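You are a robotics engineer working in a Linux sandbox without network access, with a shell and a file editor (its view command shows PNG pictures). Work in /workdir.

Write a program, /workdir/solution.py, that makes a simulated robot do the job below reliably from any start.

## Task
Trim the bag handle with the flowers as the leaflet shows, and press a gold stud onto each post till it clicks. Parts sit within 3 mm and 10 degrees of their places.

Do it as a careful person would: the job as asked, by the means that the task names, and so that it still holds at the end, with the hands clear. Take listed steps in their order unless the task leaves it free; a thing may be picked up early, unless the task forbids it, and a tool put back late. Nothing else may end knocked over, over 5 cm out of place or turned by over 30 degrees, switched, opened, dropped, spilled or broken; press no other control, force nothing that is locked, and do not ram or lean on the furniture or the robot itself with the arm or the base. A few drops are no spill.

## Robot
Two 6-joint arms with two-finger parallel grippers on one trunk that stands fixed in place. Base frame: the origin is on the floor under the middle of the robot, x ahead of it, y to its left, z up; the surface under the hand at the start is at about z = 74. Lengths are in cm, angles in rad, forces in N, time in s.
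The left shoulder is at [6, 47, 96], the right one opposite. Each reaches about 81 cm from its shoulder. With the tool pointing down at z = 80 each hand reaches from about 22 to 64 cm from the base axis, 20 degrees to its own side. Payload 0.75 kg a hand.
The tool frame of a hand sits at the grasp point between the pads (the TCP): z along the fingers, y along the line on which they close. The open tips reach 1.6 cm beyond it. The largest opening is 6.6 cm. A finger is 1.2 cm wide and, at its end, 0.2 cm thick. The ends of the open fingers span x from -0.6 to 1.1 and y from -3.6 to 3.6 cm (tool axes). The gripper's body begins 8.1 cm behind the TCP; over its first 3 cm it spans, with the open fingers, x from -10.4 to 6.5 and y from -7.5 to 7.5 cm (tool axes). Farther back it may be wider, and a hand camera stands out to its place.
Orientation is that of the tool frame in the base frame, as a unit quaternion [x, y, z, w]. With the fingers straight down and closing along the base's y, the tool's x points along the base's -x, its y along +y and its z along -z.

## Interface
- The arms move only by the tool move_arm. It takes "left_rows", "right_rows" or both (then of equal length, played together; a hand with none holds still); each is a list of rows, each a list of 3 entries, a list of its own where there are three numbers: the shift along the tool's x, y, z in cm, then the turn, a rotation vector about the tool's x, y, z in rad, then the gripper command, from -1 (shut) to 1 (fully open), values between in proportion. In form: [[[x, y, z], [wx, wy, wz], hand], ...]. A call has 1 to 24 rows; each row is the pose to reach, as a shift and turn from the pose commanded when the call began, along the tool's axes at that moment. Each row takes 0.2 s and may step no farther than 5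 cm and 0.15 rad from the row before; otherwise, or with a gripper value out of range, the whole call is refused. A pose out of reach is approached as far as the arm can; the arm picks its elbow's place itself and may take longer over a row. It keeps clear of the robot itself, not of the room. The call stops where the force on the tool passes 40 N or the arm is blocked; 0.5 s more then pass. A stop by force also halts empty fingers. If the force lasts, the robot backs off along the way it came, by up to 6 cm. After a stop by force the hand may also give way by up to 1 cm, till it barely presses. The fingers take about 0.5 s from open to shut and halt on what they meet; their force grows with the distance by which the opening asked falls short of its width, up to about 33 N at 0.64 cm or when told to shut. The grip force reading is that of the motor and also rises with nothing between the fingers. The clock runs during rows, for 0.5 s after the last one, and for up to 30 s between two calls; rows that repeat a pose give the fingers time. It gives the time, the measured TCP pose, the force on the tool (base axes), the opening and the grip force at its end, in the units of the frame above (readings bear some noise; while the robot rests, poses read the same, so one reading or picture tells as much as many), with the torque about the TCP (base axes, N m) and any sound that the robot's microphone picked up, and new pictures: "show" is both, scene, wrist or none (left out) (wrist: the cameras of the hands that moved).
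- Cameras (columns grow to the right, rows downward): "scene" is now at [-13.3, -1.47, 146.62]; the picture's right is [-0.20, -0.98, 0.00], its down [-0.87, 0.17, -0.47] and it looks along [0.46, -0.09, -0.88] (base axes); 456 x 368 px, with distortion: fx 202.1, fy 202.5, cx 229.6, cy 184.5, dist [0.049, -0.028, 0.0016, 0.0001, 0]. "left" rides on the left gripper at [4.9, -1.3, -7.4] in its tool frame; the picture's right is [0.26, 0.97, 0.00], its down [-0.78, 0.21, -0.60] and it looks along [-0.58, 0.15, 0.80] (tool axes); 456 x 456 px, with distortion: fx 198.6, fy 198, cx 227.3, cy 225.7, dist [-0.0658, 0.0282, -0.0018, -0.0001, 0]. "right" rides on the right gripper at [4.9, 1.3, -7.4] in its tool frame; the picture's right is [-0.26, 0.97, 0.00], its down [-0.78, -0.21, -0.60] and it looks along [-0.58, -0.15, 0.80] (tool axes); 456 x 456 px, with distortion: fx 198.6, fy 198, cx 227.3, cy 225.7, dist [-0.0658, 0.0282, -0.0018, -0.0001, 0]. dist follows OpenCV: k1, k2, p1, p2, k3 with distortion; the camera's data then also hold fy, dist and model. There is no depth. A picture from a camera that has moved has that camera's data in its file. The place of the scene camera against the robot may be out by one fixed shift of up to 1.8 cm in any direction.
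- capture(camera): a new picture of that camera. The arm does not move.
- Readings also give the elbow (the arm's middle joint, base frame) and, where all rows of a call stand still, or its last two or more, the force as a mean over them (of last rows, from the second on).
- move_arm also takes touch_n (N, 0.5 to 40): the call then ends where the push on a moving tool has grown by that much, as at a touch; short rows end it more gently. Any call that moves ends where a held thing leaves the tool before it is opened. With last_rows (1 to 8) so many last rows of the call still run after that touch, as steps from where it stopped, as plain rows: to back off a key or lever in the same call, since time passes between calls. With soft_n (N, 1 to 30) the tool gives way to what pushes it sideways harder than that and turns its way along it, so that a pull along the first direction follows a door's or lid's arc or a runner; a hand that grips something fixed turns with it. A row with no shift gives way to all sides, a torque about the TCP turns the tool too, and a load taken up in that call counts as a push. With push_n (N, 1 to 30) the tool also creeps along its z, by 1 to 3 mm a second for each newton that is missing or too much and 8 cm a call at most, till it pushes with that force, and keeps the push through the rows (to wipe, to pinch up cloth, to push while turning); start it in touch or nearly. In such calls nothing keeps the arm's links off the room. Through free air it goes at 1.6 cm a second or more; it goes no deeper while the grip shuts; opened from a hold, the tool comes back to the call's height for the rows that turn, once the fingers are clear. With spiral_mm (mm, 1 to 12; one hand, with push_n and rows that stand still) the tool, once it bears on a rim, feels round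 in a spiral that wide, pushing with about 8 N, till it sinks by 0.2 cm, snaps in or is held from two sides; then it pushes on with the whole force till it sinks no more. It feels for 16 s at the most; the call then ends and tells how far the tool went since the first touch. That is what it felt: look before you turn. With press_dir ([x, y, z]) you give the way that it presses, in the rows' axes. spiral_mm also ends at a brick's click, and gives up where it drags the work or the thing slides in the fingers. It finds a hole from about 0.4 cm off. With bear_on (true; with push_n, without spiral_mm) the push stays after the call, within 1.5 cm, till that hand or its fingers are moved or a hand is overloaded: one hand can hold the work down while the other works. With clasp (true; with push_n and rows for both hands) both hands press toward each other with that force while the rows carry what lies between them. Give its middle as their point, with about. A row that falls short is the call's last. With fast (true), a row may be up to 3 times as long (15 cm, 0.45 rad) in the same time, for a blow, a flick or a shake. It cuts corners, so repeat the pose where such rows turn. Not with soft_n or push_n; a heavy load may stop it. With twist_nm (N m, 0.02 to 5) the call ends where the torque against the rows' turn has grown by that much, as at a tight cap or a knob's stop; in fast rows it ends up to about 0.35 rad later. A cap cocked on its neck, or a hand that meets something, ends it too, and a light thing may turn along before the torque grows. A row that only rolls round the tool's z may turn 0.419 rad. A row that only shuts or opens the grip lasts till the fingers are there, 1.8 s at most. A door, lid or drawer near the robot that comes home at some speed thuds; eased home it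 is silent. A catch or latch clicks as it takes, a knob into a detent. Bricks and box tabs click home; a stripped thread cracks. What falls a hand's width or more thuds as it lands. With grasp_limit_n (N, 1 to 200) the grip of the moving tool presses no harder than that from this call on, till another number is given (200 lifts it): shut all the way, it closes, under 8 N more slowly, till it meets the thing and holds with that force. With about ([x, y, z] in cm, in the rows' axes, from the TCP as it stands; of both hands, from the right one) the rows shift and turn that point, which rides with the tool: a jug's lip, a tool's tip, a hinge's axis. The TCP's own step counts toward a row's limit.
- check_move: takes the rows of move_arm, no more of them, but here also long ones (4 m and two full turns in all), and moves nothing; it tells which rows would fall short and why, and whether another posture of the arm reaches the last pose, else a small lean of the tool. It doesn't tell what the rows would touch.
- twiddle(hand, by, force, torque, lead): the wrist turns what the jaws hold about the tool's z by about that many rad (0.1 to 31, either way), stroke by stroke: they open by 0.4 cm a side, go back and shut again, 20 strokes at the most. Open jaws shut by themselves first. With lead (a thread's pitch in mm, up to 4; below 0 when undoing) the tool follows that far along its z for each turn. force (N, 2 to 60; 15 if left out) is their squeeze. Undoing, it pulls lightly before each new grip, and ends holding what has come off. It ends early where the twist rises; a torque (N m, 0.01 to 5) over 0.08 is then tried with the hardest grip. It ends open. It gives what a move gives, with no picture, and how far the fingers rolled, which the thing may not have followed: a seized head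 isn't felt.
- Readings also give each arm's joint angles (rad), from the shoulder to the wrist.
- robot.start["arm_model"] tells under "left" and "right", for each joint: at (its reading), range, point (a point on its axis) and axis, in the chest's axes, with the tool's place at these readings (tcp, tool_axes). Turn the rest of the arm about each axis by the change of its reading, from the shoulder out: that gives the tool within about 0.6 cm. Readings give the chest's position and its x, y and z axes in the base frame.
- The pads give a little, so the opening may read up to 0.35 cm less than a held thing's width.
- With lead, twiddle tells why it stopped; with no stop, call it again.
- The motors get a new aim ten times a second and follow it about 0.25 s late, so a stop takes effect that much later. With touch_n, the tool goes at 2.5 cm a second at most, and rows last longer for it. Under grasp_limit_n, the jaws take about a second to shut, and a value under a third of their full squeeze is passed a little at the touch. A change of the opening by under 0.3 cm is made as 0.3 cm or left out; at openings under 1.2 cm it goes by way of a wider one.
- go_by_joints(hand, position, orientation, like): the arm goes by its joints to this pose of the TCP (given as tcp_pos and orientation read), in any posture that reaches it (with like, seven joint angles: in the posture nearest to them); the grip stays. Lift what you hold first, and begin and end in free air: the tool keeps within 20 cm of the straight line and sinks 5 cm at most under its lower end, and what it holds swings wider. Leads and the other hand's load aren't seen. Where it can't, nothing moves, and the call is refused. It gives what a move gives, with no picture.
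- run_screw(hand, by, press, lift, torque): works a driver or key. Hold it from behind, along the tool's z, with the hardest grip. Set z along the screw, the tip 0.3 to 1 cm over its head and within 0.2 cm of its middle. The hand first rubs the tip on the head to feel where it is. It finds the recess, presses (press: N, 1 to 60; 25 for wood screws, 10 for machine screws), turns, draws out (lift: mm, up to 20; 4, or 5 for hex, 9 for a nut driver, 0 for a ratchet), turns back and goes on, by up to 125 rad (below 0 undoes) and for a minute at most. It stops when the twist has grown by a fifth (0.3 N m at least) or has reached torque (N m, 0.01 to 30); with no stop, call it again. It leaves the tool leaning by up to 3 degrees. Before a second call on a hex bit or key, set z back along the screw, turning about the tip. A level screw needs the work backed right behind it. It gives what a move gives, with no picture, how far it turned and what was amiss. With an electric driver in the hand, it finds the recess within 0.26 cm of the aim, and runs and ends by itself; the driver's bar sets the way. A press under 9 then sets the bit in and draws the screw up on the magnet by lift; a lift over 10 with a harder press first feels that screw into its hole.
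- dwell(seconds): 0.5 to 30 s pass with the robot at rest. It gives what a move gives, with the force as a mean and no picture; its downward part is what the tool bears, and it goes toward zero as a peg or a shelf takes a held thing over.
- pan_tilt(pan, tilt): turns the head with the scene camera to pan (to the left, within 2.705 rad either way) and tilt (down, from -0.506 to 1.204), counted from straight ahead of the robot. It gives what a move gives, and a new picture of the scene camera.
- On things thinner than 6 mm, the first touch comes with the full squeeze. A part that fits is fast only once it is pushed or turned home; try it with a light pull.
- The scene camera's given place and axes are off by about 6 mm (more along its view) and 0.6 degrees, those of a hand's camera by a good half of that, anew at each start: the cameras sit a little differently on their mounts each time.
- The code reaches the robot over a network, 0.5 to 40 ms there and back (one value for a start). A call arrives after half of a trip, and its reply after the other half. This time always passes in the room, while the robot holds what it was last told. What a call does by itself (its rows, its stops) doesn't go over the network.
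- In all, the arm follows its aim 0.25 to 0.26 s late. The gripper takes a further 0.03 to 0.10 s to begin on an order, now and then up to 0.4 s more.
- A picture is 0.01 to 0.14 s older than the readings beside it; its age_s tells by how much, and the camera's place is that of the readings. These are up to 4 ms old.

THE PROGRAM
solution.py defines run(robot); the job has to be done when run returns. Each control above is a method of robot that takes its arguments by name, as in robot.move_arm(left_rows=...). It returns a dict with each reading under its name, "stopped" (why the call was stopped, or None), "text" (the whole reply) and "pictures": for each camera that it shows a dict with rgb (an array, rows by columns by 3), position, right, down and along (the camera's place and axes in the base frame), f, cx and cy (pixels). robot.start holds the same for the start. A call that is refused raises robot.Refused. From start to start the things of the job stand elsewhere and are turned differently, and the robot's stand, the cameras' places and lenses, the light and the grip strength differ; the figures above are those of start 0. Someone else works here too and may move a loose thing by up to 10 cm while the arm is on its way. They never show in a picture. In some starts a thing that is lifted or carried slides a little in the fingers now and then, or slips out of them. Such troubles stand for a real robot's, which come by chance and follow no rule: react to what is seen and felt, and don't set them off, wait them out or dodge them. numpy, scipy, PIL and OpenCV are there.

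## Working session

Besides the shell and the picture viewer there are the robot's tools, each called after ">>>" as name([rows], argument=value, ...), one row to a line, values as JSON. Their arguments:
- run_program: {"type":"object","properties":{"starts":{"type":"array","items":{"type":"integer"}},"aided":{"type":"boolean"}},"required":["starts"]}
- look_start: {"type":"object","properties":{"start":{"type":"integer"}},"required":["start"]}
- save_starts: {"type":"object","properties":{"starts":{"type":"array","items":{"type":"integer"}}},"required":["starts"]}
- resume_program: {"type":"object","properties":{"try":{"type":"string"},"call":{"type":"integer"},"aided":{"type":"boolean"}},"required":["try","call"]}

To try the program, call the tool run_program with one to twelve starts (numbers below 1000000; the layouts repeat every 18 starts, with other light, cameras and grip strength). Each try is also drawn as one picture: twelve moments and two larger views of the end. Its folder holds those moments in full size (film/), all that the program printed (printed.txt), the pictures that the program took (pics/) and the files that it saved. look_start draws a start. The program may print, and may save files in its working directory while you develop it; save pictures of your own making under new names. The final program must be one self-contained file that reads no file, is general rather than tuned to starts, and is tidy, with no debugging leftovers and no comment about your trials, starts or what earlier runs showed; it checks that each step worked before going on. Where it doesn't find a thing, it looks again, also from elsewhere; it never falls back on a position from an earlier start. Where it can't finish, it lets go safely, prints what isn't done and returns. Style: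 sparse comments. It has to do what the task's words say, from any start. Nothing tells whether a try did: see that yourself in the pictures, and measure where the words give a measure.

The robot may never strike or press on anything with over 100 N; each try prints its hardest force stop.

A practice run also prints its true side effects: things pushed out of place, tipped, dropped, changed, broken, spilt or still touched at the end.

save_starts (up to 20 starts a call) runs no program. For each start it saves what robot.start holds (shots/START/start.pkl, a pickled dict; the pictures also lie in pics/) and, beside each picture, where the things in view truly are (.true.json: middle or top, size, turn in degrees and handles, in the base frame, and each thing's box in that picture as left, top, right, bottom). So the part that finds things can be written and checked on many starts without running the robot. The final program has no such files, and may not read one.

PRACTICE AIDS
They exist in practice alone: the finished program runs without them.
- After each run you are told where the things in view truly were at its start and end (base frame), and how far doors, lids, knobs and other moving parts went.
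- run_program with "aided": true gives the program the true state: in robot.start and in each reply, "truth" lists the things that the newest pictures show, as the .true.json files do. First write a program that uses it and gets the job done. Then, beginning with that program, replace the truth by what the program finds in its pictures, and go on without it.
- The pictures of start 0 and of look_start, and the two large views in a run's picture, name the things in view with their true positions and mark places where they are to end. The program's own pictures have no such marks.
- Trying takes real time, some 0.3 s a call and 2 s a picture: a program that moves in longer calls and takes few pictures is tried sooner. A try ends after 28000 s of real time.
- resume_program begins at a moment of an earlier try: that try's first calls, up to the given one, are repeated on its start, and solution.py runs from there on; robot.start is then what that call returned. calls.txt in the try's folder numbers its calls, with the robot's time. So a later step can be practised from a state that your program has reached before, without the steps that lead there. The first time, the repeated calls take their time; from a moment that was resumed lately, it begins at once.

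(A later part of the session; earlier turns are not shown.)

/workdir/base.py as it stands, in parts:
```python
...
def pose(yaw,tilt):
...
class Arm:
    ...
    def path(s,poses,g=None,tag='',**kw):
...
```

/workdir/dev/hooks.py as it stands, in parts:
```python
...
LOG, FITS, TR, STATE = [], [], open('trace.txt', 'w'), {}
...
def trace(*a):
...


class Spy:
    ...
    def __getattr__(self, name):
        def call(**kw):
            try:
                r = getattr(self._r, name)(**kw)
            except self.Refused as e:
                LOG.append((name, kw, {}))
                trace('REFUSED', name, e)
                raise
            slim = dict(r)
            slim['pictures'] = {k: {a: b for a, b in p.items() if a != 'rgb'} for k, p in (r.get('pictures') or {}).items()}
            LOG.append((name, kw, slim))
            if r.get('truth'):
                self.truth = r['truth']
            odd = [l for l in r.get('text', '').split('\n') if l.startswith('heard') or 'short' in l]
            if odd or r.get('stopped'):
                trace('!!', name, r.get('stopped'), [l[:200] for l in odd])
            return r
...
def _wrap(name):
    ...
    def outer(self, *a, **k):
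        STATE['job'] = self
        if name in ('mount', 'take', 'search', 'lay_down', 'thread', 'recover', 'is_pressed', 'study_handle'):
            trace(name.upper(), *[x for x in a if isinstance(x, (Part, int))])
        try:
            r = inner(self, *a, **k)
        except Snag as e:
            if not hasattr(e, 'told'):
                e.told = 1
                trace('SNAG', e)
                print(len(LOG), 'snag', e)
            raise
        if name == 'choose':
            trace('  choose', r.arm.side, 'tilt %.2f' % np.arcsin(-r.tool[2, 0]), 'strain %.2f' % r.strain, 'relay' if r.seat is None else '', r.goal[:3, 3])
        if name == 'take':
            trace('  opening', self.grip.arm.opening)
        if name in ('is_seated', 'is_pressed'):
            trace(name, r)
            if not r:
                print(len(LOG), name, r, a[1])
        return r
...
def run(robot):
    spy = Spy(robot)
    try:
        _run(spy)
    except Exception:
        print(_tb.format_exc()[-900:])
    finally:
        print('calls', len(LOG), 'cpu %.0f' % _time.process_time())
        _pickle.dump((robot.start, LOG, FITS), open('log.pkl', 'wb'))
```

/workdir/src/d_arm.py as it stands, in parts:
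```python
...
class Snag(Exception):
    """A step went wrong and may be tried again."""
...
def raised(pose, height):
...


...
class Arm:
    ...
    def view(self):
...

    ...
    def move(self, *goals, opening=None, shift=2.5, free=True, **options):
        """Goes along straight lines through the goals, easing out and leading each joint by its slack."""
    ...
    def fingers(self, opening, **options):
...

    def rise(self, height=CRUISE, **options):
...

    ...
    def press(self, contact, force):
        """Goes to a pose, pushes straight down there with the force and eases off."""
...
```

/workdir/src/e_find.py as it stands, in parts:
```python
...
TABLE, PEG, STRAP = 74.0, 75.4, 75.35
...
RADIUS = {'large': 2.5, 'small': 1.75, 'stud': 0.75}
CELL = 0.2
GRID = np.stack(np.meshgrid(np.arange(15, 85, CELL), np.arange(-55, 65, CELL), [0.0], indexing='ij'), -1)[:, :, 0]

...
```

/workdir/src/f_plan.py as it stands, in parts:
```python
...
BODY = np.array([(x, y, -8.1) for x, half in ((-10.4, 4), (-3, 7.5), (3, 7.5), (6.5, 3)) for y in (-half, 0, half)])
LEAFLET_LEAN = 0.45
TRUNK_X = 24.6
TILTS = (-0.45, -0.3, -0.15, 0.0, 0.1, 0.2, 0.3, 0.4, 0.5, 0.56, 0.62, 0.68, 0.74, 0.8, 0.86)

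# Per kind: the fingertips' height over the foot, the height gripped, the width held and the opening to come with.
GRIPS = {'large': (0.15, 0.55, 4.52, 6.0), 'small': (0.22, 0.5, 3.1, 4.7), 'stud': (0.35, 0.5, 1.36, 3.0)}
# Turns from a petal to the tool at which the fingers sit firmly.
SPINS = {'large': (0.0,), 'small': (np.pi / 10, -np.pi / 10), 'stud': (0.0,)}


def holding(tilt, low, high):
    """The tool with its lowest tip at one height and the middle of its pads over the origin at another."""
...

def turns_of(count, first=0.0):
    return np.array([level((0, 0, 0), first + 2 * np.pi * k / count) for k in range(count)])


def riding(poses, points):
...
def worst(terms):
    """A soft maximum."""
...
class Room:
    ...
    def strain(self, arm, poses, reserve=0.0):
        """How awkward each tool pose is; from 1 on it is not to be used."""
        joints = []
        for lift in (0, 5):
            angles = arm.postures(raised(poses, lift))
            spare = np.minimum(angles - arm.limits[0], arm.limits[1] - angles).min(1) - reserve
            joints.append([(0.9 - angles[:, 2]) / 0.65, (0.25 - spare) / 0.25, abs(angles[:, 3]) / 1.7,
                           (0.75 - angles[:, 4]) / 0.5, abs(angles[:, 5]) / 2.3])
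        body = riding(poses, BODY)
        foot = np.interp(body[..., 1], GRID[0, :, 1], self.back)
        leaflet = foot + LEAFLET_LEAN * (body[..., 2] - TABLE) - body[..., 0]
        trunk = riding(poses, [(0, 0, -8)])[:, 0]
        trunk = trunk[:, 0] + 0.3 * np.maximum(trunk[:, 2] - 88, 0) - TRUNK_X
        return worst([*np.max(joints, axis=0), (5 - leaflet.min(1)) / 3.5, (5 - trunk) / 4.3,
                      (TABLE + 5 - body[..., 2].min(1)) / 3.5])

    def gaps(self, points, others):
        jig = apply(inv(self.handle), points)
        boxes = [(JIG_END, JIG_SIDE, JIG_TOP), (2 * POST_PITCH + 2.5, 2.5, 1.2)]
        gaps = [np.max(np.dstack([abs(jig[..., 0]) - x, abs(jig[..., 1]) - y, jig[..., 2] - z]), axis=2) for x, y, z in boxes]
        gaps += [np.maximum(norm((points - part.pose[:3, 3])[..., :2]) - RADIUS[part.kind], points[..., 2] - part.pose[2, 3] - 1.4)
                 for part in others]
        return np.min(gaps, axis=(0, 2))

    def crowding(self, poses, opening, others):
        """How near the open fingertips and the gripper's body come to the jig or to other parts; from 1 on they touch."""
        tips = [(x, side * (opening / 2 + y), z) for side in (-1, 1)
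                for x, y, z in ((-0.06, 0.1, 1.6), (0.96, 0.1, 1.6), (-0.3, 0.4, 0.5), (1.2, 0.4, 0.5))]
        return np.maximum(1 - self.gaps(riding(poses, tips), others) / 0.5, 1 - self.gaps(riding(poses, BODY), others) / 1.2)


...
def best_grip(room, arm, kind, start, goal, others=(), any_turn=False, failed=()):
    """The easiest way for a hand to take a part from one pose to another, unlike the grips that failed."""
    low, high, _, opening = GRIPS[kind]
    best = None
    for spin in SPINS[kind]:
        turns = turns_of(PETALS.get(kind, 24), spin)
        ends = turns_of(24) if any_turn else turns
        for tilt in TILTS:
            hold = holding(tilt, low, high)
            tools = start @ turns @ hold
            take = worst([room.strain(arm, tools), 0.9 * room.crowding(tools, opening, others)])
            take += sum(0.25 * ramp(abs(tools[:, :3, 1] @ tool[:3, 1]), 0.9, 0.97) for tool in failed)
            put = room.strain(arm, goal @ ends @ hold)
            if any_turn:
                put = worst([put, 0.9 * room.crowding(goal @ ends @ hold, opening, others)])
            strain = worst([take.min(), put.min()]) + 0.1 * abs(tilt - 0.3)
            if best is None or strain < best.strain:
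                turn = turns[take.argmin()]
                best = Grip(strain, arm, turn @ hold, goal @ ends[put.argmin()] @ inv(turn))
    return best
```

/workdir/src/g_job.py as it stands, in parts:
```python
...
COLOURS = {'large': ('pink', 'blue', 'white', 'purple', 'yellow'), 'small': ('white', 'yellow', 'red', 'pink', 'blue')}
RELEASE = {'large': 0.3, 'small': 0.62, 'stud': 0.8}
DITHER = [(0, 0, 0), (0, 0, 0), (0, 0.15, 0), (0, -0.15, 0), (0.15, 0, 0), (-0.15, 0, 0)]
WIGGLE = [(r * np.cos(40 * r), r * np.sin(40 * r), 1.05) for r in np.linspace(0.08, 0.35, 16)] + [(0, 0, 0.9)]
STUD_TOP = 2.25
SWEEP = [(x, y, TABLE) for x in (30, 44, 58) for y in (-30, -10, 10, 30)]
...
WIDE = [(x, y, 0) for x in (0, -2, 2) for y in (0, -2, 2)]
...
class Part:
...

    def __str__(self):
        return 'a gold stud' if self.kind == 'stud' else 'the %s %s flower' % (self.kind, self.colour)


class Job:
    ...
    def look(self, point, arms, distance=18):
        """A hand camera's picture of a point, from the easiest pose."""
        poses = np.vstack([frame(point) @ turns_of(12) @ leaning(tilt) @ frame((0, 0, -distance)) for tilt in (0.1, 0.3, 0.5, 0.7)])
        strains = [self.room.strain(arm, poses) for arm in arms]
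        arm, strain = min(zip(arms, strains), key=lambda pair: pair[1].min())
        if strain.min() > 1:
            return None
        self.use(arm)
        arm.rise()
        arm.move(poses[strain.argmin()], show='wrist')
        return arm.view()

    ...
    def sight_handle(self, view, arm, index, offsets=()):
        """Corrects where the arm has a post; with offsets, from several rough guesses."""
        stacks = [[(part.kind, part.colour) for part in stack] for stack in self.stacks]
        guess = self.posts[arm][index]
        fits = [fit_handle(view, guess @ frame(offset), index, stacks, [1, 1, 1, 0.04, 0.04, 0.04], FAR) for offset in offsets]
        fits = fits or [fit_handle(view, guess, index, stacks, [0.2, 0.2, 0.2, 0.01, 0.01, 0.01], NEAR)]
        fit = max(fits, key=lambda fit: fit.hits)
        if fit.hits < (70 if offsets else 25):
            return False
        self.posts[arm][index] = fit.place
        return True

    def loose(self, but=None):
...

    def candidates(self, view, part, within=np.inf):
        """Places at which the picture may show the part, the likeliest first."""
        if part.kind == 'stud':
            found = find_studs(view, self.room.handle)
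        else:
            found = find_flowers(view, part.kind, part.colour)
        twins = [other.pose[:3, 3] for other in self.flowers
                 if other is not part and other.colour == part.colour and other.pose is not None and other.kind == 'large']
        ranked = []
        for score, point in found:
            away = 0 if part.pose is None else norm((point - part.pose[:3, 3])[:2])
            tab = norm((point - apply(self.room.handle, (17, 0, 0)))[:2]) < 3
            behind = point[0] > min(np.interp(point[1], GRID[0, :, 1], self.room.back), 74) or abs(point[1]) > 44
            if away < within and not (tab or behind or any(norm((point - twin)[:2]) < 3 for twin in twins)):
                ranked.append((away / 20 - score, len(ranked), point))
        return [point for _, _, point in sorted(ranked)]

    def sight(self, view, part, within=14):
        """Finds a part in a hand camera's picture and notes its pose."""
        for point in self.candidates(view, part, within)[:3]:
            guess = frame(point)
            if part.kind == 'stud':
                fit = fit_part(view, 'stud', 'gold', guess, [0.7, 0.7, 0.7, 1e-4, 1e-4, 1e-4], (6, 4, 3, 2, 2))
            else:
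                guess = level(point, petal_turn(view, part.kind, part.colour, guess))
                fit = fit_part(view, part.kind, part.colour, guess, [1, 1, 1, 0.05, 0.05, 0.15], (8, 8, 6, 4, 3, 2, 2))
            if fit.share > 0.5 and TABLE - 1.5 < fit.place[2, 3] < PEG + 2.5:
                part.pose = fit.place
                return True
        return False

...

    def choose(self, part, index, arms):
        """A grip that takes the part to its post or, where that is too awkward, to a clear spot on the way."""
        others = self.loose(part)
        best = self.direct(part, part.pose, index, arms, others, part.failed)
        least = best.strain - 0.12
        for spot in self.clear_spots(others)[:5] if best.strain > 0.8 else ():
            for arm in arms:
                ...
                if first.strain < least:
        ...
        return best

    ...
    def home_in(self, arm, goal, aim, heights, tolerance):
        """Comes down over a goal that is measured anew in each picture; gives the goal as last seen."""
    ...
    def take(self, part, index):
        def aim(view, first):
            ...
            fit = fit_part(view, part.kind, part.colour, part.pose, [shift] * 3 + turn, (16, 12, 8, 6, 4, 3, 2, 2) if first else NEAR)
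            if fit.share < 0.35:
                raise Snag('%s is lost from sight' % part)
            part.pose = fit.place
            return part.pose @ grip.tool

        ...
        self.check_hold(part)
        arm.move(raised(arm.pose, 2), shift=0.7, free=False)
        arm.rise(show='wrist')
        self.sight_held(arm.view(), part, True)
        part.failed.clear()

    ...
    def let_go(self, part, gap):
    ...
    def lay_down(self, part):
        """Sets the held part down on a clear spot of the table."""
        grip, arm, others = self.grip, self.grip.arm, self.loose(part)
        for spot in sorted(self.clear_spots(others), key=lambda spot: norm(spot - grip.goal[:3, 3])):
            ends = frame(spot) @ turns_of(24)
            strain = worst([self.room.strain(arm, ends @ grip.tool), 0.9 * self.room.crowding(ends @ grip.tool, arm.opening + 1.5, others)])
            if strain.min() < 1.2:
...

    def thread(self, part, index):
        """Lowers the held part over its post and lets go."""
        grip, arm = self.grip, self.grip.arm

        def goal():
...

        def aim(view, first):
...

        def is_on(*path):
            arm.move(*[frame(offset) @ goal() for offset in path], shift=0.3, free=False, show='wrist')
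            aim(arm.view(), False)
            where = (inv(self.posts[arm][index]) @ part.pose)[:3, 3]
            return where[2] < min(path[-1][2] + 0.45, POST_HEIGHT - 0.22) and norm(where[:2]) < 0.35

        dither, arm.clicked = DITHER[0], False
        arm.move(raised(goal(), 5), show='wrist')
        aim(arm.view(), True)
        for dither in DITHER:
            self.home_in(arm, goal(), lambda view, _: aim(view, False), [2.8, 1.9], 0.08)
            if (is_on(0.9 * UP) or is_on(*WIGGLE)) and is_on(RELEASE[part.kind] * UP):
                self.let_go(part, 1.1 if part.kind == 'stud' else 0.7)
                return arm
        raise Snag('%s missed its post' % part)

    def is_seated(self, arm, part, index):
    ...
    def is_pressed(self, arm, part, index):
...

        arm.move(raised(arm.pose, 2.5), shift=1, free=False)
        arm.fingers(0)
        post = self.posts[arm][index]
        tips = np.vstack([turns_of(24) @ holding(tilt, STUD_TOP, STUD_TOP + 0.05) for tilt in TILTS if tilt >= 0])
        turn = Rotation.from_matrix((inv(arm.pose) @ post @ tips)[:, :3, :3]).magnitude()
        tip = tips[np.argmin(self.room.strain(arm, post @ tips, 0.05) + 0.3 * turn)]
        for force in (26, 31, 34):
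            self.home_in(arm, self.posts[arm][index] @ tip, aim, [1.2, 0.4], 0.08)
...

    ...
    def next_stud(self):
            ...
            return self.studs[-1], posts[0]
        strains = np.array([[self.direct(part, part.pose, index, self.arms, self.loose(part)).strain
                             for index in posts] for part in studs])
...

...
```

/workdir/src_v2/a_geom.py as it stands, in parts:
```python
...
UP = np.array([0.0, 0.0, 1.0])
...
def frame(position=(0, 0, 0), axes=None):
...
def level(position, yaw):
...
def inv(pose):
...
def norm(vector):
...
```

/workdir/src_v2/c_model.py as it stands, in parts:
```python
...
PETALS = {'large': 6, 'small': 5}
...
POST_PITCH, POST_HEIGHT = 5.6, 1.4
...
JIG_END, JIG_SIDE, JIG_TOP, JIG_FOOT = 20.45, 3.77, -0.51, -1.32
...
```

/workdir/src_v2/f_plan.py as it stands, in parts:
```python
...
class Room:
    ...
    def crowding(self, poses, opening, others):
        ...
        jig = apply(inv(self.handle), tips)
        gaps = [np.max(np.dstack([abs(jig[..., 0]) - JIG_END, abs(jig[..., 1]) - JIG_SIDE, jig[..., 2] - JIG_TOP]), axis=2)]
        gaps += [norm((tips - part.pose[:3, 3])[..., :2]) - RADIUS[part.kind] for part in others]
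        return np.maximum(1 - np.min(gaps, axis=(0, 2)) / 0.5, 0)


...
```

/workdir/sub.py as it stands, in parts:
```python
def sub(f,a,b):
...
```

View /workdir/v/a.png

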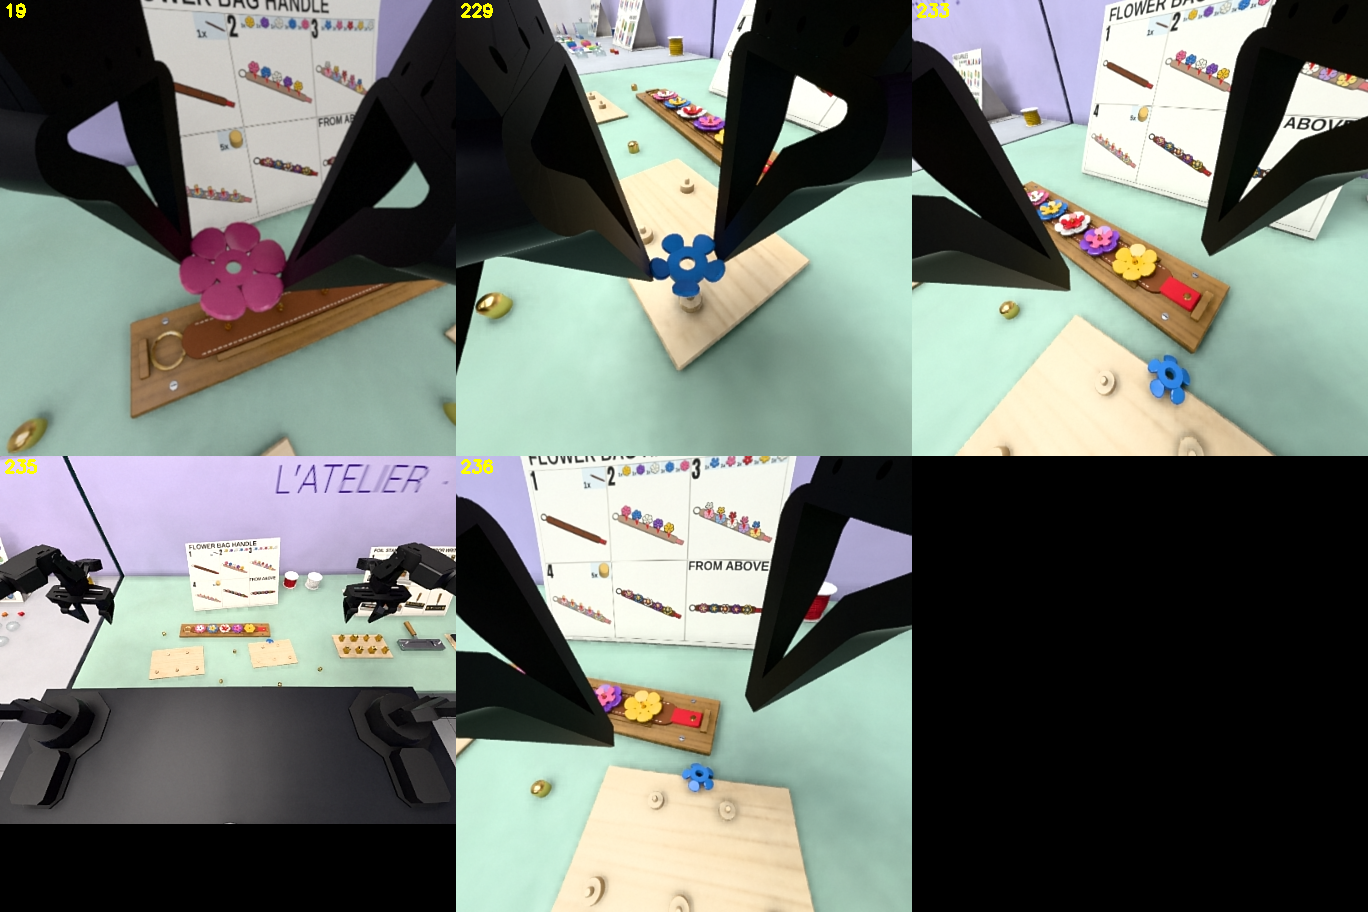

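```bash
cd /workdir && python3 - <<'E'
from sub import sub
f='src/f_plan.py'
sub(f,"'small': (0.22, 0.5, 3.1, 4.7)","'small': (0.1, 0.5, 3.18, 4.7)")
sub(f,"""# Turns from a petal to the tool at which the fingers sit firmly.
SPINS = {'large': (0.0,), 'small': (np.pi / 10, -np.pi / 10), 'stud': (0.0,)}
""","""# Where the fingers sit firmly: in two notches of a large flower, on two petals of a small one.
HOLDS = {'large': [np.eye(4)], 'small': [frame((0.42, 0, 0)), level((0.42, 0, 0), np.pi)], 'stud': [np.eye(4)]}
""")
sub(f,"""        return worst([*np.max(joints, axis=0), (5 - leaflet.min(1)) / 3.5, (5 - trunk) / 4.3,
                      (TABLE + 5 - body[..., 2].min(1)) / 3.5])
""","""        terms = np.array([*np.max(joints, axis=0), (5 - leaflet.min(1)) / 3.5, (5 - trunk) / 4.3, (TABLE + 5 - body[..., 2].min(1)) / 4])
        return worst(terms) + 3 * np.maximum(terms.max(0) - 1, 0)
""")
sub(f,"""        boxes = [(JIG_END, JIG_SIDE, JIG_TOP), (2 * POST_PITCH + 2.5, 2.5, 1.2)]
        gaps = [np.max(np.dstack([abs(jig[..., 0]) - x, abs(jig[..., 1]) - y, jig[..., 2] - z]), axis=2) for x, y, z in boxes]
        gaps += [np.maximum(norm((points - part.pose[:3, 3])[..., :2]) - RADIUS[part.kind], points[..., 2] - part.pose[2, 3] - 1.4)
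                 for part in others]
""","""        gaps = [np.max(np.dstack([abs(jig[..., 0]) - JIG_END, abs(jig[..., 1]) - JIG_SIDE, jig[..., 2] - JIG_TOP]), axis=2)]
        gaps += [np.maximum(norm((points - part.pose[:3, 3])[..., :2]) - RADIUS[part.kind],
                            points[..., 2] - part.pose[2, 3] - HEIGHT[part.kind]) for part in others]
""")
sub(f,"""        return np.maximum(1 - self.gaps(riding(poses, tips), others) / 0.5, 1 - self.gaps(riding(poses, BODY), others) / 1.2)
""","""        gaps = np.minimum(self.gaps(riding(poses, tips), others) / 0.5, self.gaps(riding(poses, BODY), others) / 1.2)
        return 0.9 - np.maximum(gaps, 0) + 0.15 * np.maximum(-gaps, 0)
""")
sub(f,"from 1 on they touch","from 0.9 on they touch")
sub(f,"""    for spin in SPINS[kind]:
        turns = turns_of(PETALS.get(kind, 24), spin)
        ends = turns_of(24) if any_turn else turns
        for tilt in TILTS:
            hold = holding(tilt, low, high)
""","""    turns = turns_of(PETALS.get(kind, 24))
    ends = turns_of(24) if any_turn else turns
    for place in HOLDS[kind]:
        for tilt in TILTS:
            hold = place @ holding(tilt, low, high)
""")
s=open(f).read().replace("0.9 * room.crowding","room.crowding").replace("put = room.strain(arm, goal @ ends @ hold)","put = room.strain(arm, goal @ ends @ hold, PRESS_RESERVE * (kind == 'stud' and not any_turn))")
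s=s.replace("TRUNK_X = 24.6\n","TRUNK_X = 24.6\nPRESS_RESERVE = 0.03\n").replace("def turns_of(count, first=0.0):","def turns_of(count):").replace("first + 2 * np.pi * k / count","2 * np.pi * k / count")
open(f,'w').write(s)
sub('src/e_find.py',"CELL = 0.2\n","HEIGHT = {'large': 0.8, 'small': 0.65, 'stud': 1.4}\nCELL = 0.2\n")

f='src/g_job.py'
sub(f,"0.9 * self.room.crowding","self.room.crowding")
sub(f,"'small': 0.62, 'stud': 0.8}","'small': 0.68, 'stud': 0.85}")
sub(f,"fit.hits < (70 if offsets else 25)","fit.hits < (70 if offsets is WIDE else 40 if offsets else 25)")
sub(f,"""                part.pose = fit.place
                return True
""","""                part.settle(fit.place)
                return True
""")
sub(f,"""    def __str__(self):""",'''    def settle(self, pose):
        """Takes the one of its like poses that is nearest to what it had."""
        poses = pose @ turns_of(PETALS.get(self.kind, 1))
        self.pose = poses[np.argmax(poses[:, :3, 0] @ self.pose[:3, 0])]

    def __str__(self):''')
sub(f,"""            if fit.share < 0.35:
                raise Snag('%s is lost from sight' % part)
            part.pose = fit.place
""","""            if fit.share > (0.6 if first else 0.35):
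                part.pose = fit.place
            elif not (first and self.sight(view, part, 3)):
                raise Snag('%s is lost from sight' % part)
""")
sub(f,"""        arm.move(raised(arm.pose, 2), shift=0.7, free=False)
        arm.rise(show='wrist')
""","""        arm.move(raised(arm.pose, max(CARRY - part.pose[2, 3], 2)), shift=0.7, free=False, show='wrist')
""")
sub(f,"STUD_TOP =","CARRY = 78.2\nSTUD_TOP =")
sub(f,"""                arm.rise()
                arm.move(raised(end @ grip.tool, 5.5), show='wrist')
""","""                arm.move(raised(end @ grip.tool, CARRY - TABLE), show='wrist')
""")
sub(f,"""        def is_on(*path):
            arm.move(*[frame(offset) @ goal() for offset in path], shift=0.3, free=False, show='wrist')
            aim(arm.view(), False)
            where = (inv(self.posts[arm][index]) @ part.pose)[:3, 3]
            return where[2] < min(path[-1][2] + 0.45, POST_HEIGHT - 0.22) and norm(where[:2]) < 0.35
""","""        def where():
            return (inv(self.posts[arm][index]) @ part.pose)[:3, 3]

        def is_on(*path):
            arm.move(*path, shift=0.3, free=False, show='wrist')
            aim(arm.view(), False)
            return where()[2] < POST_HEIGHT - 0.2 and norm(where()[:2]) < 0.35
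""")
sub(f,"""        arm.move(raised(goal(), 5), show='wrist')
        aim(arm.view(), True)
        for dither in DITHER:
            self.home_in(arm, goal(), lambda view, _: aim(view, False), [2.8, 1.9], 0.08)
            if (is_on(0.9 * UP) or is_on(*WIGGLE)) and is_on(RELEASE[part.kind] * UP):
                self.let_go(part, 1.1 if part.kind == 'stud' else 0.7)
                return arm
        raise Snag('%s missed its post' % part)
""","""        arm.move(raised(goal(), 3.6), show='wrist')
        aim(arm.view(), True)
        for dither in DITHER:
            self.home_in(arm, goal(), lambda view, _: aim(view, False), [2.5, 1.9], 0.08)
            if is_on(raised(goal(), 0.9)) or is_on(*[frame(offset) @ goal() for offset in WIGGLE]):
                if is_on(raised(arm.pose, RELEASE[part.kind] - where()[2])):
                    break
        else:
            raise Snag('%s missed its post' % part)
        for force in FORCES if part.kind == 'stud' else ():
            if not arm.clicked:
                arm.press(raised(arm.pose, min(RELEASE['stud'] - where()[2], 0)), force)
        self.let_go(part, 1.1 if part.kind == 'stud' else 0.7)
        return arm
""")
sub(f,"STUD_TOP =","FORCES = (26, 32)\nSTUD_TOP =")
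sub(f,'''"""Lowers the held part over its post and lets go."""''','''"""Lowers the held part over its post, presses a stud home, and lets go."""''')
sub(f,"""        arm.move(raised(arm.pose, 2.5), shift=1, free=False)
        arm.fingers(0)
""","""        arm.move(raised(arm.pose, 2.5), shift=1, free=False)
        if arm.clicked:
            return True
        arm.fingers(0.6)
""")
sub(f,"for force in (26, 31, 34):","for force in FORCES:")
sub(f,"""    def choose(self, part, index, arms):
        \"\"\"A grip that takes the part to its post or, where that is too awkward, to a clear spot on the way.\"\"\"
        others = self.loose(part)
""","""    def choose(self, part, index, arms):
        \"\"\"A grip that takes the part to its post or, where that is too awkward, to a clear spot on the way.\"\"\"
        others = self.others(part)
""")
sub(f,"""    def candidates(""","""    def others(self, part):
        return [other for other in self.flowers + self.studs if other.pose is not None and norm((other.pose - part.pose)[:2, 3]) > 0.7]

    def candidates(""")
sub(f,"self.grip.arm, self.loose(part)","self.grip.arm, self.others(part)")
sub(f,"self.arms, self.loose(part)).strain","self.arms, self.others(part)).strain")
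s=open('dev/hooks.py').read()
s=s.replace("""                print(len(LOG), 'snag', e)
""","""                if STATE.get('last') != (len(LOG), str(e)):
                    print(len(LOG), 'snag', e, STATE['spy'].stop if 'stopped' in str(e) else '')
                STATE['last'] = (len(LOG), str(e))
""").replace("                trace('!!', name,","                self.stop = (r.get('stopped') or odd[0])[:62]\n                trace('!!', name,")
s=s.replace("        if name == 'take':","        if name == 'thread' and a[0].kind == 'stud' and not r.clicked:\n            print(len(LOG), 'no click in grip')\n        if name == 'take':")
s=s.replace("        print('calls', len(LOG),","        print('seated', sum(len(s) for s in STATE['job'].stacks), 'calls', len(LOG),")
open('dev/hooks.py','w').write(s)
E
./mk.sh dev/hooks.py; python3 t_plan.py | tail -3
```

```text
15  | L20:25 L30:62 L50:58 R40:45 R50:50 | L86:269 R80:137 L56:52 R40:69 R20:70 | post L30:6 L40:30 L50:52 R40:48 R30:21 | pick R30:12 L20:4 R20:6 R20:7
16  | L0:27 L10:62 L30:57 R62:66 L74:149 | L68:86 R62:101 L40:19 R20:51 R10:47 | post L20:7 L20:11 L30:36 R30:21 R19:4 | pick L-45:72 L30:53 L30:39 R10:42 R30:42
17  | L0:23 L-14:54 L10:46 L30:70 L50:115 | L68:91 R86:150 L40:29 R40:72 R20:68 | post L20:4 L20:7 L20:16 L40:40 R30:19 | pick L-14:63 R-45:67 L0:54 R10:30 L9:12
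```

>>> run_program(starts=[2,3,9,1,5,13], aided=true)

```text
start 2: the program ran to its end; ended at 1027 s after 480 calls; force stops 0; side effects: none; picture: runs/021_start2/film.png
truly, at the start (base frame, cm): large flower middle [47.8, 35.8, 75.8], turned -30.0 degrees; large flower middle [39.3, 38.5, 75.8], turned -81.0 degrees; large flower middle [49.0, 27.9, 75.8], turned -13.0 degrees; large flower middle [41.8, 22.7, 75.8], turned -47.0 degrees; large flower middle [40.5, 30.6, 75.8], turned -64.0 degrees; small flower middle [43.6, -18.4, 75.8], turned -75.0 degrees; small flower middle [50.2, -21.8, 75.8], turned -24.0 degrees; small flower middle [43.8, -11.8, 75.8], turned -92.0 degrees; small flower middle [50.4, -15.3, 75.8], turned -41.0 degrees; small flower middle [43.4, -24.9, 75.8], turned -58.0 degrees; press stud middle [41.0, -6.0, 74.7], turned -38.0 degrees; press stud middle [33.5, 34.1, 74.7], turned -9.0 degrees; press stud middle [36.9, -0.4, 74.7], turned -110.0 degrees; press stud middle [42.2, 14.0, 74.7], turned -170.0 degrees; press stud middle [49.4, 0.0, 74.7], turned -7.0 degrees; large peg board middle [44.5, 31.2, 75.0], turned -81.0 degrees
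truly, at the end (base frame, cm): large flower middle [59.6, 18.3, 75.8], turned -154.0 degrees; large flower middle [59.6, 12.7, 75.8], turned -152.0 degrees; large flower middle [59.6, 7.2, 75.8], turned 25.0 degrees; large flower middle [59.6, 1.5, 75.8], turned -129.0 degrees; large flower middle [59.6, -4.1, 75.8], turned -82.0 degrees; small flower middle [59.6, 7.1, 76.1], turned -100.0 degrees; small flower middle [59.5, 1.5, 76.1], turned -164.0 degrees; small flower middle [59.6, -4.0, 76.1], turned 55.0 degrees; press stud middle [59.6, 1.5, 76.8], turned -50.0 degrees; press stud middle [59.6, 7.1, 76.8], turned -61.0 degrees; letter c stamp middle [47.4, -43.7, 76.0], turned -90.0 degrees; large peg board middle [44.7, 31.2, 75.0], turned -81.0 degrees; letter a stamp middle [47.4, -48.9, 76.0], turned -90.0 degrees; letter m stamp middle [47.4, -54.1, 76.0], turned -90.0 degrees; letter e stamp middle [53.6, -43.7, 76.0], turned -90.0 degrees; heart stamp middle [53.6, -48.9, 76.0], turned -90.0 degrees
17 snag the left arm was stopped stopped in row 11 (left hand): the held thing left the tool; t
20 snag the large pink flower has moved 
135 snag the right arm was stopped stopped in row 8 (right hand): the held thing left the tool; t
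141 snag the large yellow flower has moved 
212 snag the small yellow flower is lost from sight 
218 snag the small yellow flower is lost from sight 
286 is_seated False the small pink flower
291 snag the small pink flower is lost from sight 
297 snag the small pink flower is lost from sight 
304 snag a pose is out of reach 
315 snag the small pink flower is not in the fingers 
seated 15 calls 480 cpu 78

start 3: the program ran to its end; ended at 969 s after 414 calls; force stops 0; side effects: none; picture: runs/021_start3/film.png
truly, at the start (base frame, cm): large flower middle [48.7, 36.3, 75.8], turned -37.0 degrees; large flower middle [40.6, 40.1, 75.8], turned -88.0 degrees; large flower middle [48.9, 28.3, 75.8], turned -20.0 degrees; large flower middle [41.1, 24.1, 75.8], turned -54.0 degrees; large flower middle [40.8, 32.1, 75.8], turned -71.0 degrees; small flower middle [43.3, -8.8, 75.8], turned -88.0 degrees; small flower middle [48.9, -13.6, 75.8], turned -37.0 degrees; small flower middle [44.9, -2.4, 75.8], turned -105.0 degrees; small flower middle [50.5, -7.2, 75.8], turned -54.0 degrees; small flower middle [41.6, -15.2, 75.8], turned -71.0 degrees; press stud middle [35.7, 51.8, 74.7], turned 16.0 degrees; press stud middle [34.9, 20.8, 74.7], turned 18.0 degrees; press stud middle [47.2, 5.0, 74.7], turned 19.0 degrees; press stud middle [36.0, -24.3, 74.7], turned -42.0 degrees; press stud middle [33.7, 32.8, 74.7], turned -49.0 degrees; large peg board middle [44.8, 32.2, 75.0], turned -88.0 degrees
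truly, at the end (base frame, cm): large flower middle [59.6, 23.3, 75.8], turned -83.0 degrees; large flower middle [59.6, 17.7, 75.8], turned -152.0 degrees; large flower middle [59.6, 12.1, 75.8], turned -34.0 degrees; large flower middle [59.6, 6.5, 75.8], turned -115.0 degrees; large flower middle [59.6, 0.9, 75.8], turned -150.0 degrees; small flower middle [59.7, 0.9, 76.1], turned -19.0 degrees; letter c stamp middle [47.4, -38.7, 76.0], turned -90.0 degrees; large peg board middle [44.6, 32.4, 75.0], turned -88.0 degrees; letter a stamp middle [47.4, -43.9, 76.0], turned -90.0 degrees; letter m stamp middle [47.4, -49.1, 76.0], turned -90.0 degrees; letter e stamp middle [53.6, -38.7, 76.0], turned -90.0 degrees; type board middle [50.5, -46.5, 74.3], turned -90.0 degrees; heart stamp middle [53.6, -43.9, 76.0], turned -90.0 degrees; letter l stamp middle [53.6, -49.1, 76.0], turned -90.0 degrees; small peg board middle [46.3, -9.4, 75.0], turned -105.0 degrees
173 snag the left arm was stopped stopped in row 9 (left hand): the held thing left the tool; th
245 no click in grip
278 no click in grip
306 no click in grip
353 no click in grip
376 snag a gold stud has moved 
387 snag a gold stud has moved 
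Stopped: a gold stud was not found. Not done: 1 studs.
seated 14 calls 414 cpu 74

start 9: the program ran to its end; ended at 882 s after 401 calls; force stops 0; side effects: none; picture: runs/021_start9/film.png
truly, at the start (base frame, cm): large flower middle [47.7, 34.6, 75.8], turned -41.0 degrees; large flower middle [39.9, 38.9, 75.8], turned -92.0 degrees; large flower middle [47.4, 26.6, 75.8], turned -24.0 degrees; large flower middle [39.2, 22.9, 75.8], turned -58.0 degrees; large flower middle [39.6, 30.9, 75.8], turned -75.0 degrees; small flower middle [40.9, -15.5, 75.8], turned -90.0 degrees; small flower middle [46.3, -20.5, 75.8], turned -39.0 degrees; small flower middle [42.8, -9.2, 75.8], turned -107.0 degrees; small flower middle [48.2, -14.2, 75.8], turned -56.0 degrees; small flower middle [38.9, -21.8, 75.8], turned -73.0 degrees; press stud middle [67.5, -9.1, 74.7], turned -33.0 degrees; press stud middle [39.9, 13.5, 74.7], turned 175.0 degrees; press stud middle [57.9, 33.3, 74.7], turned -177.0 degrees; press stud middle [45.0, 12.8, 74.7], turned -147.0 degrees; press stud middle [41.6, 2.6, 74.7], turned -87.0 degrees; large peg board middle [43.6, 30.7, 75.0], turned -92.0 degrees
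truly, at the end (base frame, cm): large flower middle [59.5, 18.2, 75.8], turned -30.0 degrees; large flower middle [59.5, 12.6, 75.8], turned -150.0 degrees; large flower middle [59.4, 7.0, 75.8], turned -31.0 degrees; large flower middle [59.5, 1.4, 75.8], turned -90.0 degrees; large flower middle [59.5, -4.3, 75.8], turned -107.0 degrees; small flower middle [59.5, 18.1, 76.1], turned -87.0 degrees; small flower middle [59.5, 12.6, 76.1], turned -16.0 degrees; small flower middle [59.5, 6.9, 76.1], turned -90.0 degrees; small flower middle [59.5, 1.3, 76.1], turned -92.0 degrees; small flower middle [59.4, -4.3, 76.1], turned 156.0 degrees; press stud middle [67.5, -9.1, 74.7], turned -33.0 degrees; large peg board middle [43.2, 31.2, 75.0], turned -93.0 degrees; letter c stamp middle [47.4, -43.7, 76.0], turned -90.0 degrees; letter a stamp middle [47.4, -48.9, 76.0], turned -90.0 degrees; letter m stamp middle [47.4, -54.1, 76.0], turned -90.0 degrees; letter e stamp middle [53.6, -43.7, 76.0], turned -90.0 degrees
143 snag the small white flower is lost from sight 
145 snag the small white flower has moved 
277 is_seated False the small blue flower
286 snag the small blue flower is not in the fingers 
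293 snag the small blue flower is lost from sight 
302 snag the small blue flower is not in the fingers 
311 snag the small blue flower is not in the fingers 
316 snag a pose is out of reach 
323 snag the small blue flower is lost from sight 
330 snag the small blue flower is not in the fingers 
338 snag the small blue flower is not in the fingers 
346 snag the small blue flower is lost from sight 
352 snag the small blue flower is lost from sight 
358 snag the small blue flower is lost from sight 
364 snag the small blue flower is lost from sight 
373 snag the small blue flower is not in the fingers 
377 snag a pose is out of reach 
382 snag something is in the way 
386 snag the small blue flower is lost from sight 
396 snag the small blue flower is not in the fingers 
400 snag a pose is out of reach 
Stopped: the small blue flower would not go onto post 5. Not done: the small blue flower, 5 studs.
seated 9 calls 401 cpu 69

start 1: the program ran to its end; ended at 1683 s after 760 calls; force stops 0; side effects: none; picture: runs/021_start1/film.png
truly, at the start (base frame, cm): large flower middle [35.5, 22.6, 75.8], turned -33.0 degrees; large flower middle [27.1, 25.7, 75.8], turned -84.0 degrees; large flower middle [36.4, 14.6, 75.8], turned -16.0 degrees; large flower middle [28.9, 9.8, 75.8], turned -50.0 degrees; large flower middle [28.0, 17.7, 75.8], turned -67.0 degrees; small flower middle [34.4, -28.9, 75.8], turned -76.0 degrees; small flower middle [40.8, -32.6, 75.8], turned -25.0 degrees; small flower middle [34.7, -22.4, 75.8], turned -93.0 degrees; small flower middle [41.2, -26.0, 75.8], turned -42.0 degrees; small flower middle [34.0, -35.5, 75.8], turned -59.0 degrees; press stud middle [32.6, -8.9, 74.7], turned -154.0 degrees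; press stud middle [37.8, -11.6, 74.7], turned 28.0 degrees; press stud middle [24.4, -14.7, 74.7], turned 167.0 degrees; press stud middle [23.5, 2.2, 74.7], turned -49.0 degrees; press stud middle [27.5, -2.3, 74.7], turned 72.0 degrees; letter e stamp middle [43.6, -53.7, 76.0], turned -90.0 degrees
truly, at the end (base frame, cm): large flower middle [49.5, 8.3, 75.8], turned -36.0 degrees; large flower middle [49.5, 2.7, 75.8], turned 180.0 degrees; large flower middle [49.5, -3.0, 75.8], turned 30.0 degrees; large flower middle [49.5, -8.6, 75.8], turned -88.0 degrees; large flower middle [49.5, -14.2, 75.8], turned 148.0 degrees; small flower middle [49.6, 8.3, 76.1], turned -27.0 degrees; small flower middle [49.6, 2.7, 76.1], turned 22.0 degrees; small flower middle [49.4, -3.0, 76.1], turned -160.0 degrees; small flower middle [49.6, -8.6, 76.1], turned -19.0 degrees; small flower middle [49.5, -14.2, 76.1], turned -11.0 degrees; press stud middle [41.3, 4.3, 74.7], turned -166.0 degrees; press stud middle [37.8, -11.6, 74.7], turned 28.0 degrees; press stud middle [24.4, -14.7, 74.7], turned 167.0 degrees; press stud middle [49.5, 8.3, 76.8], turned 43.0 degrees; press stud middle [27.5, -2.3, 74.7], turned 72.0 degrees; small peg board middle [37.4, -29.3, 75.0], turned -93.0 degrees
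245 snag something is in the way 
285 no click in grip
297 is_pressed False a gold stud
302 snag a gold stud has moved 
339 snag a gold stud missed its post 
374 snag a gold stud missed its post 
414 no click in grip
424 is_pressed False a gold stud
429 snag a gold stud has moved 
435 snag a gold stud is lost from sight 
447 snag a gold stud is not in the fingers 
451 snag a gold stud has moved 
456 snag a gold stud is lost from sight 
462 snag a gold stud is lost from sight 
472 snag the left arm was stopped stopped in row 6 (left hand): the held thing left the tool; th
514 snag a gold stud missed its post 
546 snag a gold stud missed its post 
576 snag a gold stud missed its post 
614 snag a gold stud missed its post 
648 snag a gold stud missed its post 
683 snag a gold stud missed its post 
717 snag a gold stud missed its post 
753 snag a gold stud missed its post 
Stopped: a gold stud would not go onto post 2. Not done: 4 studs.
seated 11 calls 760 cpu 167

start 5: the program ran to its end; ended at 768 s after 366 calls; force stops 0; side effects: none; picture: runs/021_start5/film.png
truly, at the start (base frame, cm): large flower middle [37.0, 22.9, 75.8], turned -48.0 degrees; large flower middle [29.7, 28.1, 75.8], turned -99.0 degrees; large flower middle [35.9, 15.0, 75.8], turned -31.0 degrees; large flower middle [27.4, 12.3, 75.8], turned -65.0 degrees; large flower middle [28.5, 20.2, 75.8], turned -82.0 degrees; small flower middle [31.5, -21.6, 75.8], turned -73.0 degrees; small flower middle [38.2, -24.8, 75.8], turned -22.0 degrees; small flower middle [31.5, -15.0, 75.8], turned -90.0 degrees; small flower middle [38.1, -18.3, 75.8], turned -39.0 degrees; small flower middle [31.5, -28.2, 75.8], turned -56.0 degrees; press stud middle [25.5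, -18.7, 74.7], turned -41.0 degrees; press stud middle [33.4, 35.5, 74.7], turned -82.0 degrees; press stud middle [29.9, -5.2, 74.7], turned 2.0 degrees; press stud middle [41.5, -4.2, 74.7], turned -94.0 degrees; press stud middle [44.4, -13.2, 74.7], turned 62.0 degrees; small peg board middle [34.8, -21.5, 75.0], turned -90.0 degrees
truly, at the end (base frame, cm): large flower middle [49.4, 8.1, 75.8], turned -25.0 degrees; large flower middle [49.4, 2.5, 75.8], turned -41.0 degrees; large flower middle [49.4, -3.1, 75.8], turned -36.0 degrees; large flower middle [49.5, -8.7, 75.8], turned -149.0 degrees; large flower middle [49.5, -14.3, 75.8], turned -150.0 degrees; small flower middle [49.5, 8.0, 76.1], turned -15.0 degrees; small flower middle [49.5, 2.4, 76.1], turned -29.0 degrees; small flower middle [49.4, -3.2, 76.1], turned -95.0 degrees; press stud middle [49.4, 8.1, 76.8], turned -30.0 degrees; press stud middle [49.4, 2.5, 76.8], turned 29.0 degrees; press stud middle [49.4, -3.1, 76.8], turned -106.0 degrees; press stud middle [49.4, -8.7, 76.8], turned 120.0 degrees; letter c stamp middle [37.4, -53.7, 76.0], turned -90.0 degrees; small peg board middle [34.7, -21.6, 75.0], turned -90.0 degrees; letter e stamp middle [43.6, -53.7, 76.0], turned -90.0 degrees; large peg board middle [32.5, 19.7, 75.0], turned -99.0 degrees
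243 no click in grip
299 no click in grip
312 snag something is in the way 
351 no click in grip
seated 15 calls 366 cpu 66

start 13: the program ran to its end; ended at 703 s after 325 calls; force stops 0; side effects: none; picture: runs/021_start13/film.png
truly, at the start (base frame, cm): large flower middle [41.9, 37.2, 75.8], turned -35.0 degrees; large flower middle [33.7, 40.7, 75.8], turned -86.0 degrees; large flower middle [42.5, 29.2, 75.8], turned -18.0 degrees; large flower middle [34.7, 24.7, 75.8], turned -52.0 degrees; large flower middle [34.2, 32.7, 75.8], turned -69.0 degrees; small flower middle [34.8, -11.9, 75.8], turned -79.0 degrees; small flower middle [41.1, -15.8, 75.8], turned -28.0 degrees; small flower middle [35.4, -5.4, 75.8], turned -96.0 degrees; small flower middle [41.7, -9.3, 75.8], turned -45.0 degrees; small flower middle [34.2, -18.5, 75.8], turned -62.0 degrees; press stud middle [38.0, 12.5, 74.7], turned 100.0 degrees; press stud middle [25.9, -4.8, 74.7], turned -147.0 degrees; press stud middle [32.3, 51.7, 74.7], turned -179.0 degrees; press stud middle [36.7, 8.0, 74.7], turned -91.0 degrees; press stud middle [35.3, 17.5, 74.7], turned 131.0 degrees; small peg board middle [38.1, -12.2, 75.0], turned -96.0 degrees
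truly, at the end (base frame, cm): large flower middle [49.5, 23.2, 75.8], turned -30.0 degrees; large flower middle [49.6, 17.6, 75.8], turned -148.0 degrees; large flower middle [49.6, 12.0, 75.8], turned -39.0 degrees; large flower middle [49.6, 6.5, 75.8], turned -31.0 degrees; large flower middle [49.6, 0.8, 75.8], turned -30.0 degrees; small flower middle [49.6, 23.1, 76.1], turned -91.0 degrees; small flower middle [49.6, 17.7, 76.1], turned 57.0 degrees; small flower middle [49.6, 11.9, 76.1], turned -99.0 degrees; small flower middle [49.6, 0.7, 76.1], turned -90.0 degrees; press stud middle [49.6, 12.0, 76.8], turned 111.0 degrees; press stud middle [49.6, 23.2, 76.8], turned 161.0 degrees; press stud middle [49.6, 17.6, 76.8], turned 150.0 degrees; letter c stamp middle [37.4, -38.7, 76.0], turned -90.0 degrees; letter a stamp middle [37.4, -43.9, 76.0], turned -90.0 degrees; large peg board middle [38.0, 33.1, 75.0], turned -86.0 degrees; letter m stamp middle [37.4, -49.1, 76.0], turned -90.0 degrees
225 no click in grip
274 snag a gold stud has moved 
289 no click in grip
Stopped: a gold stud was not found. Not done: 1 studs.
seated 14 calls 325 cpu 54
```

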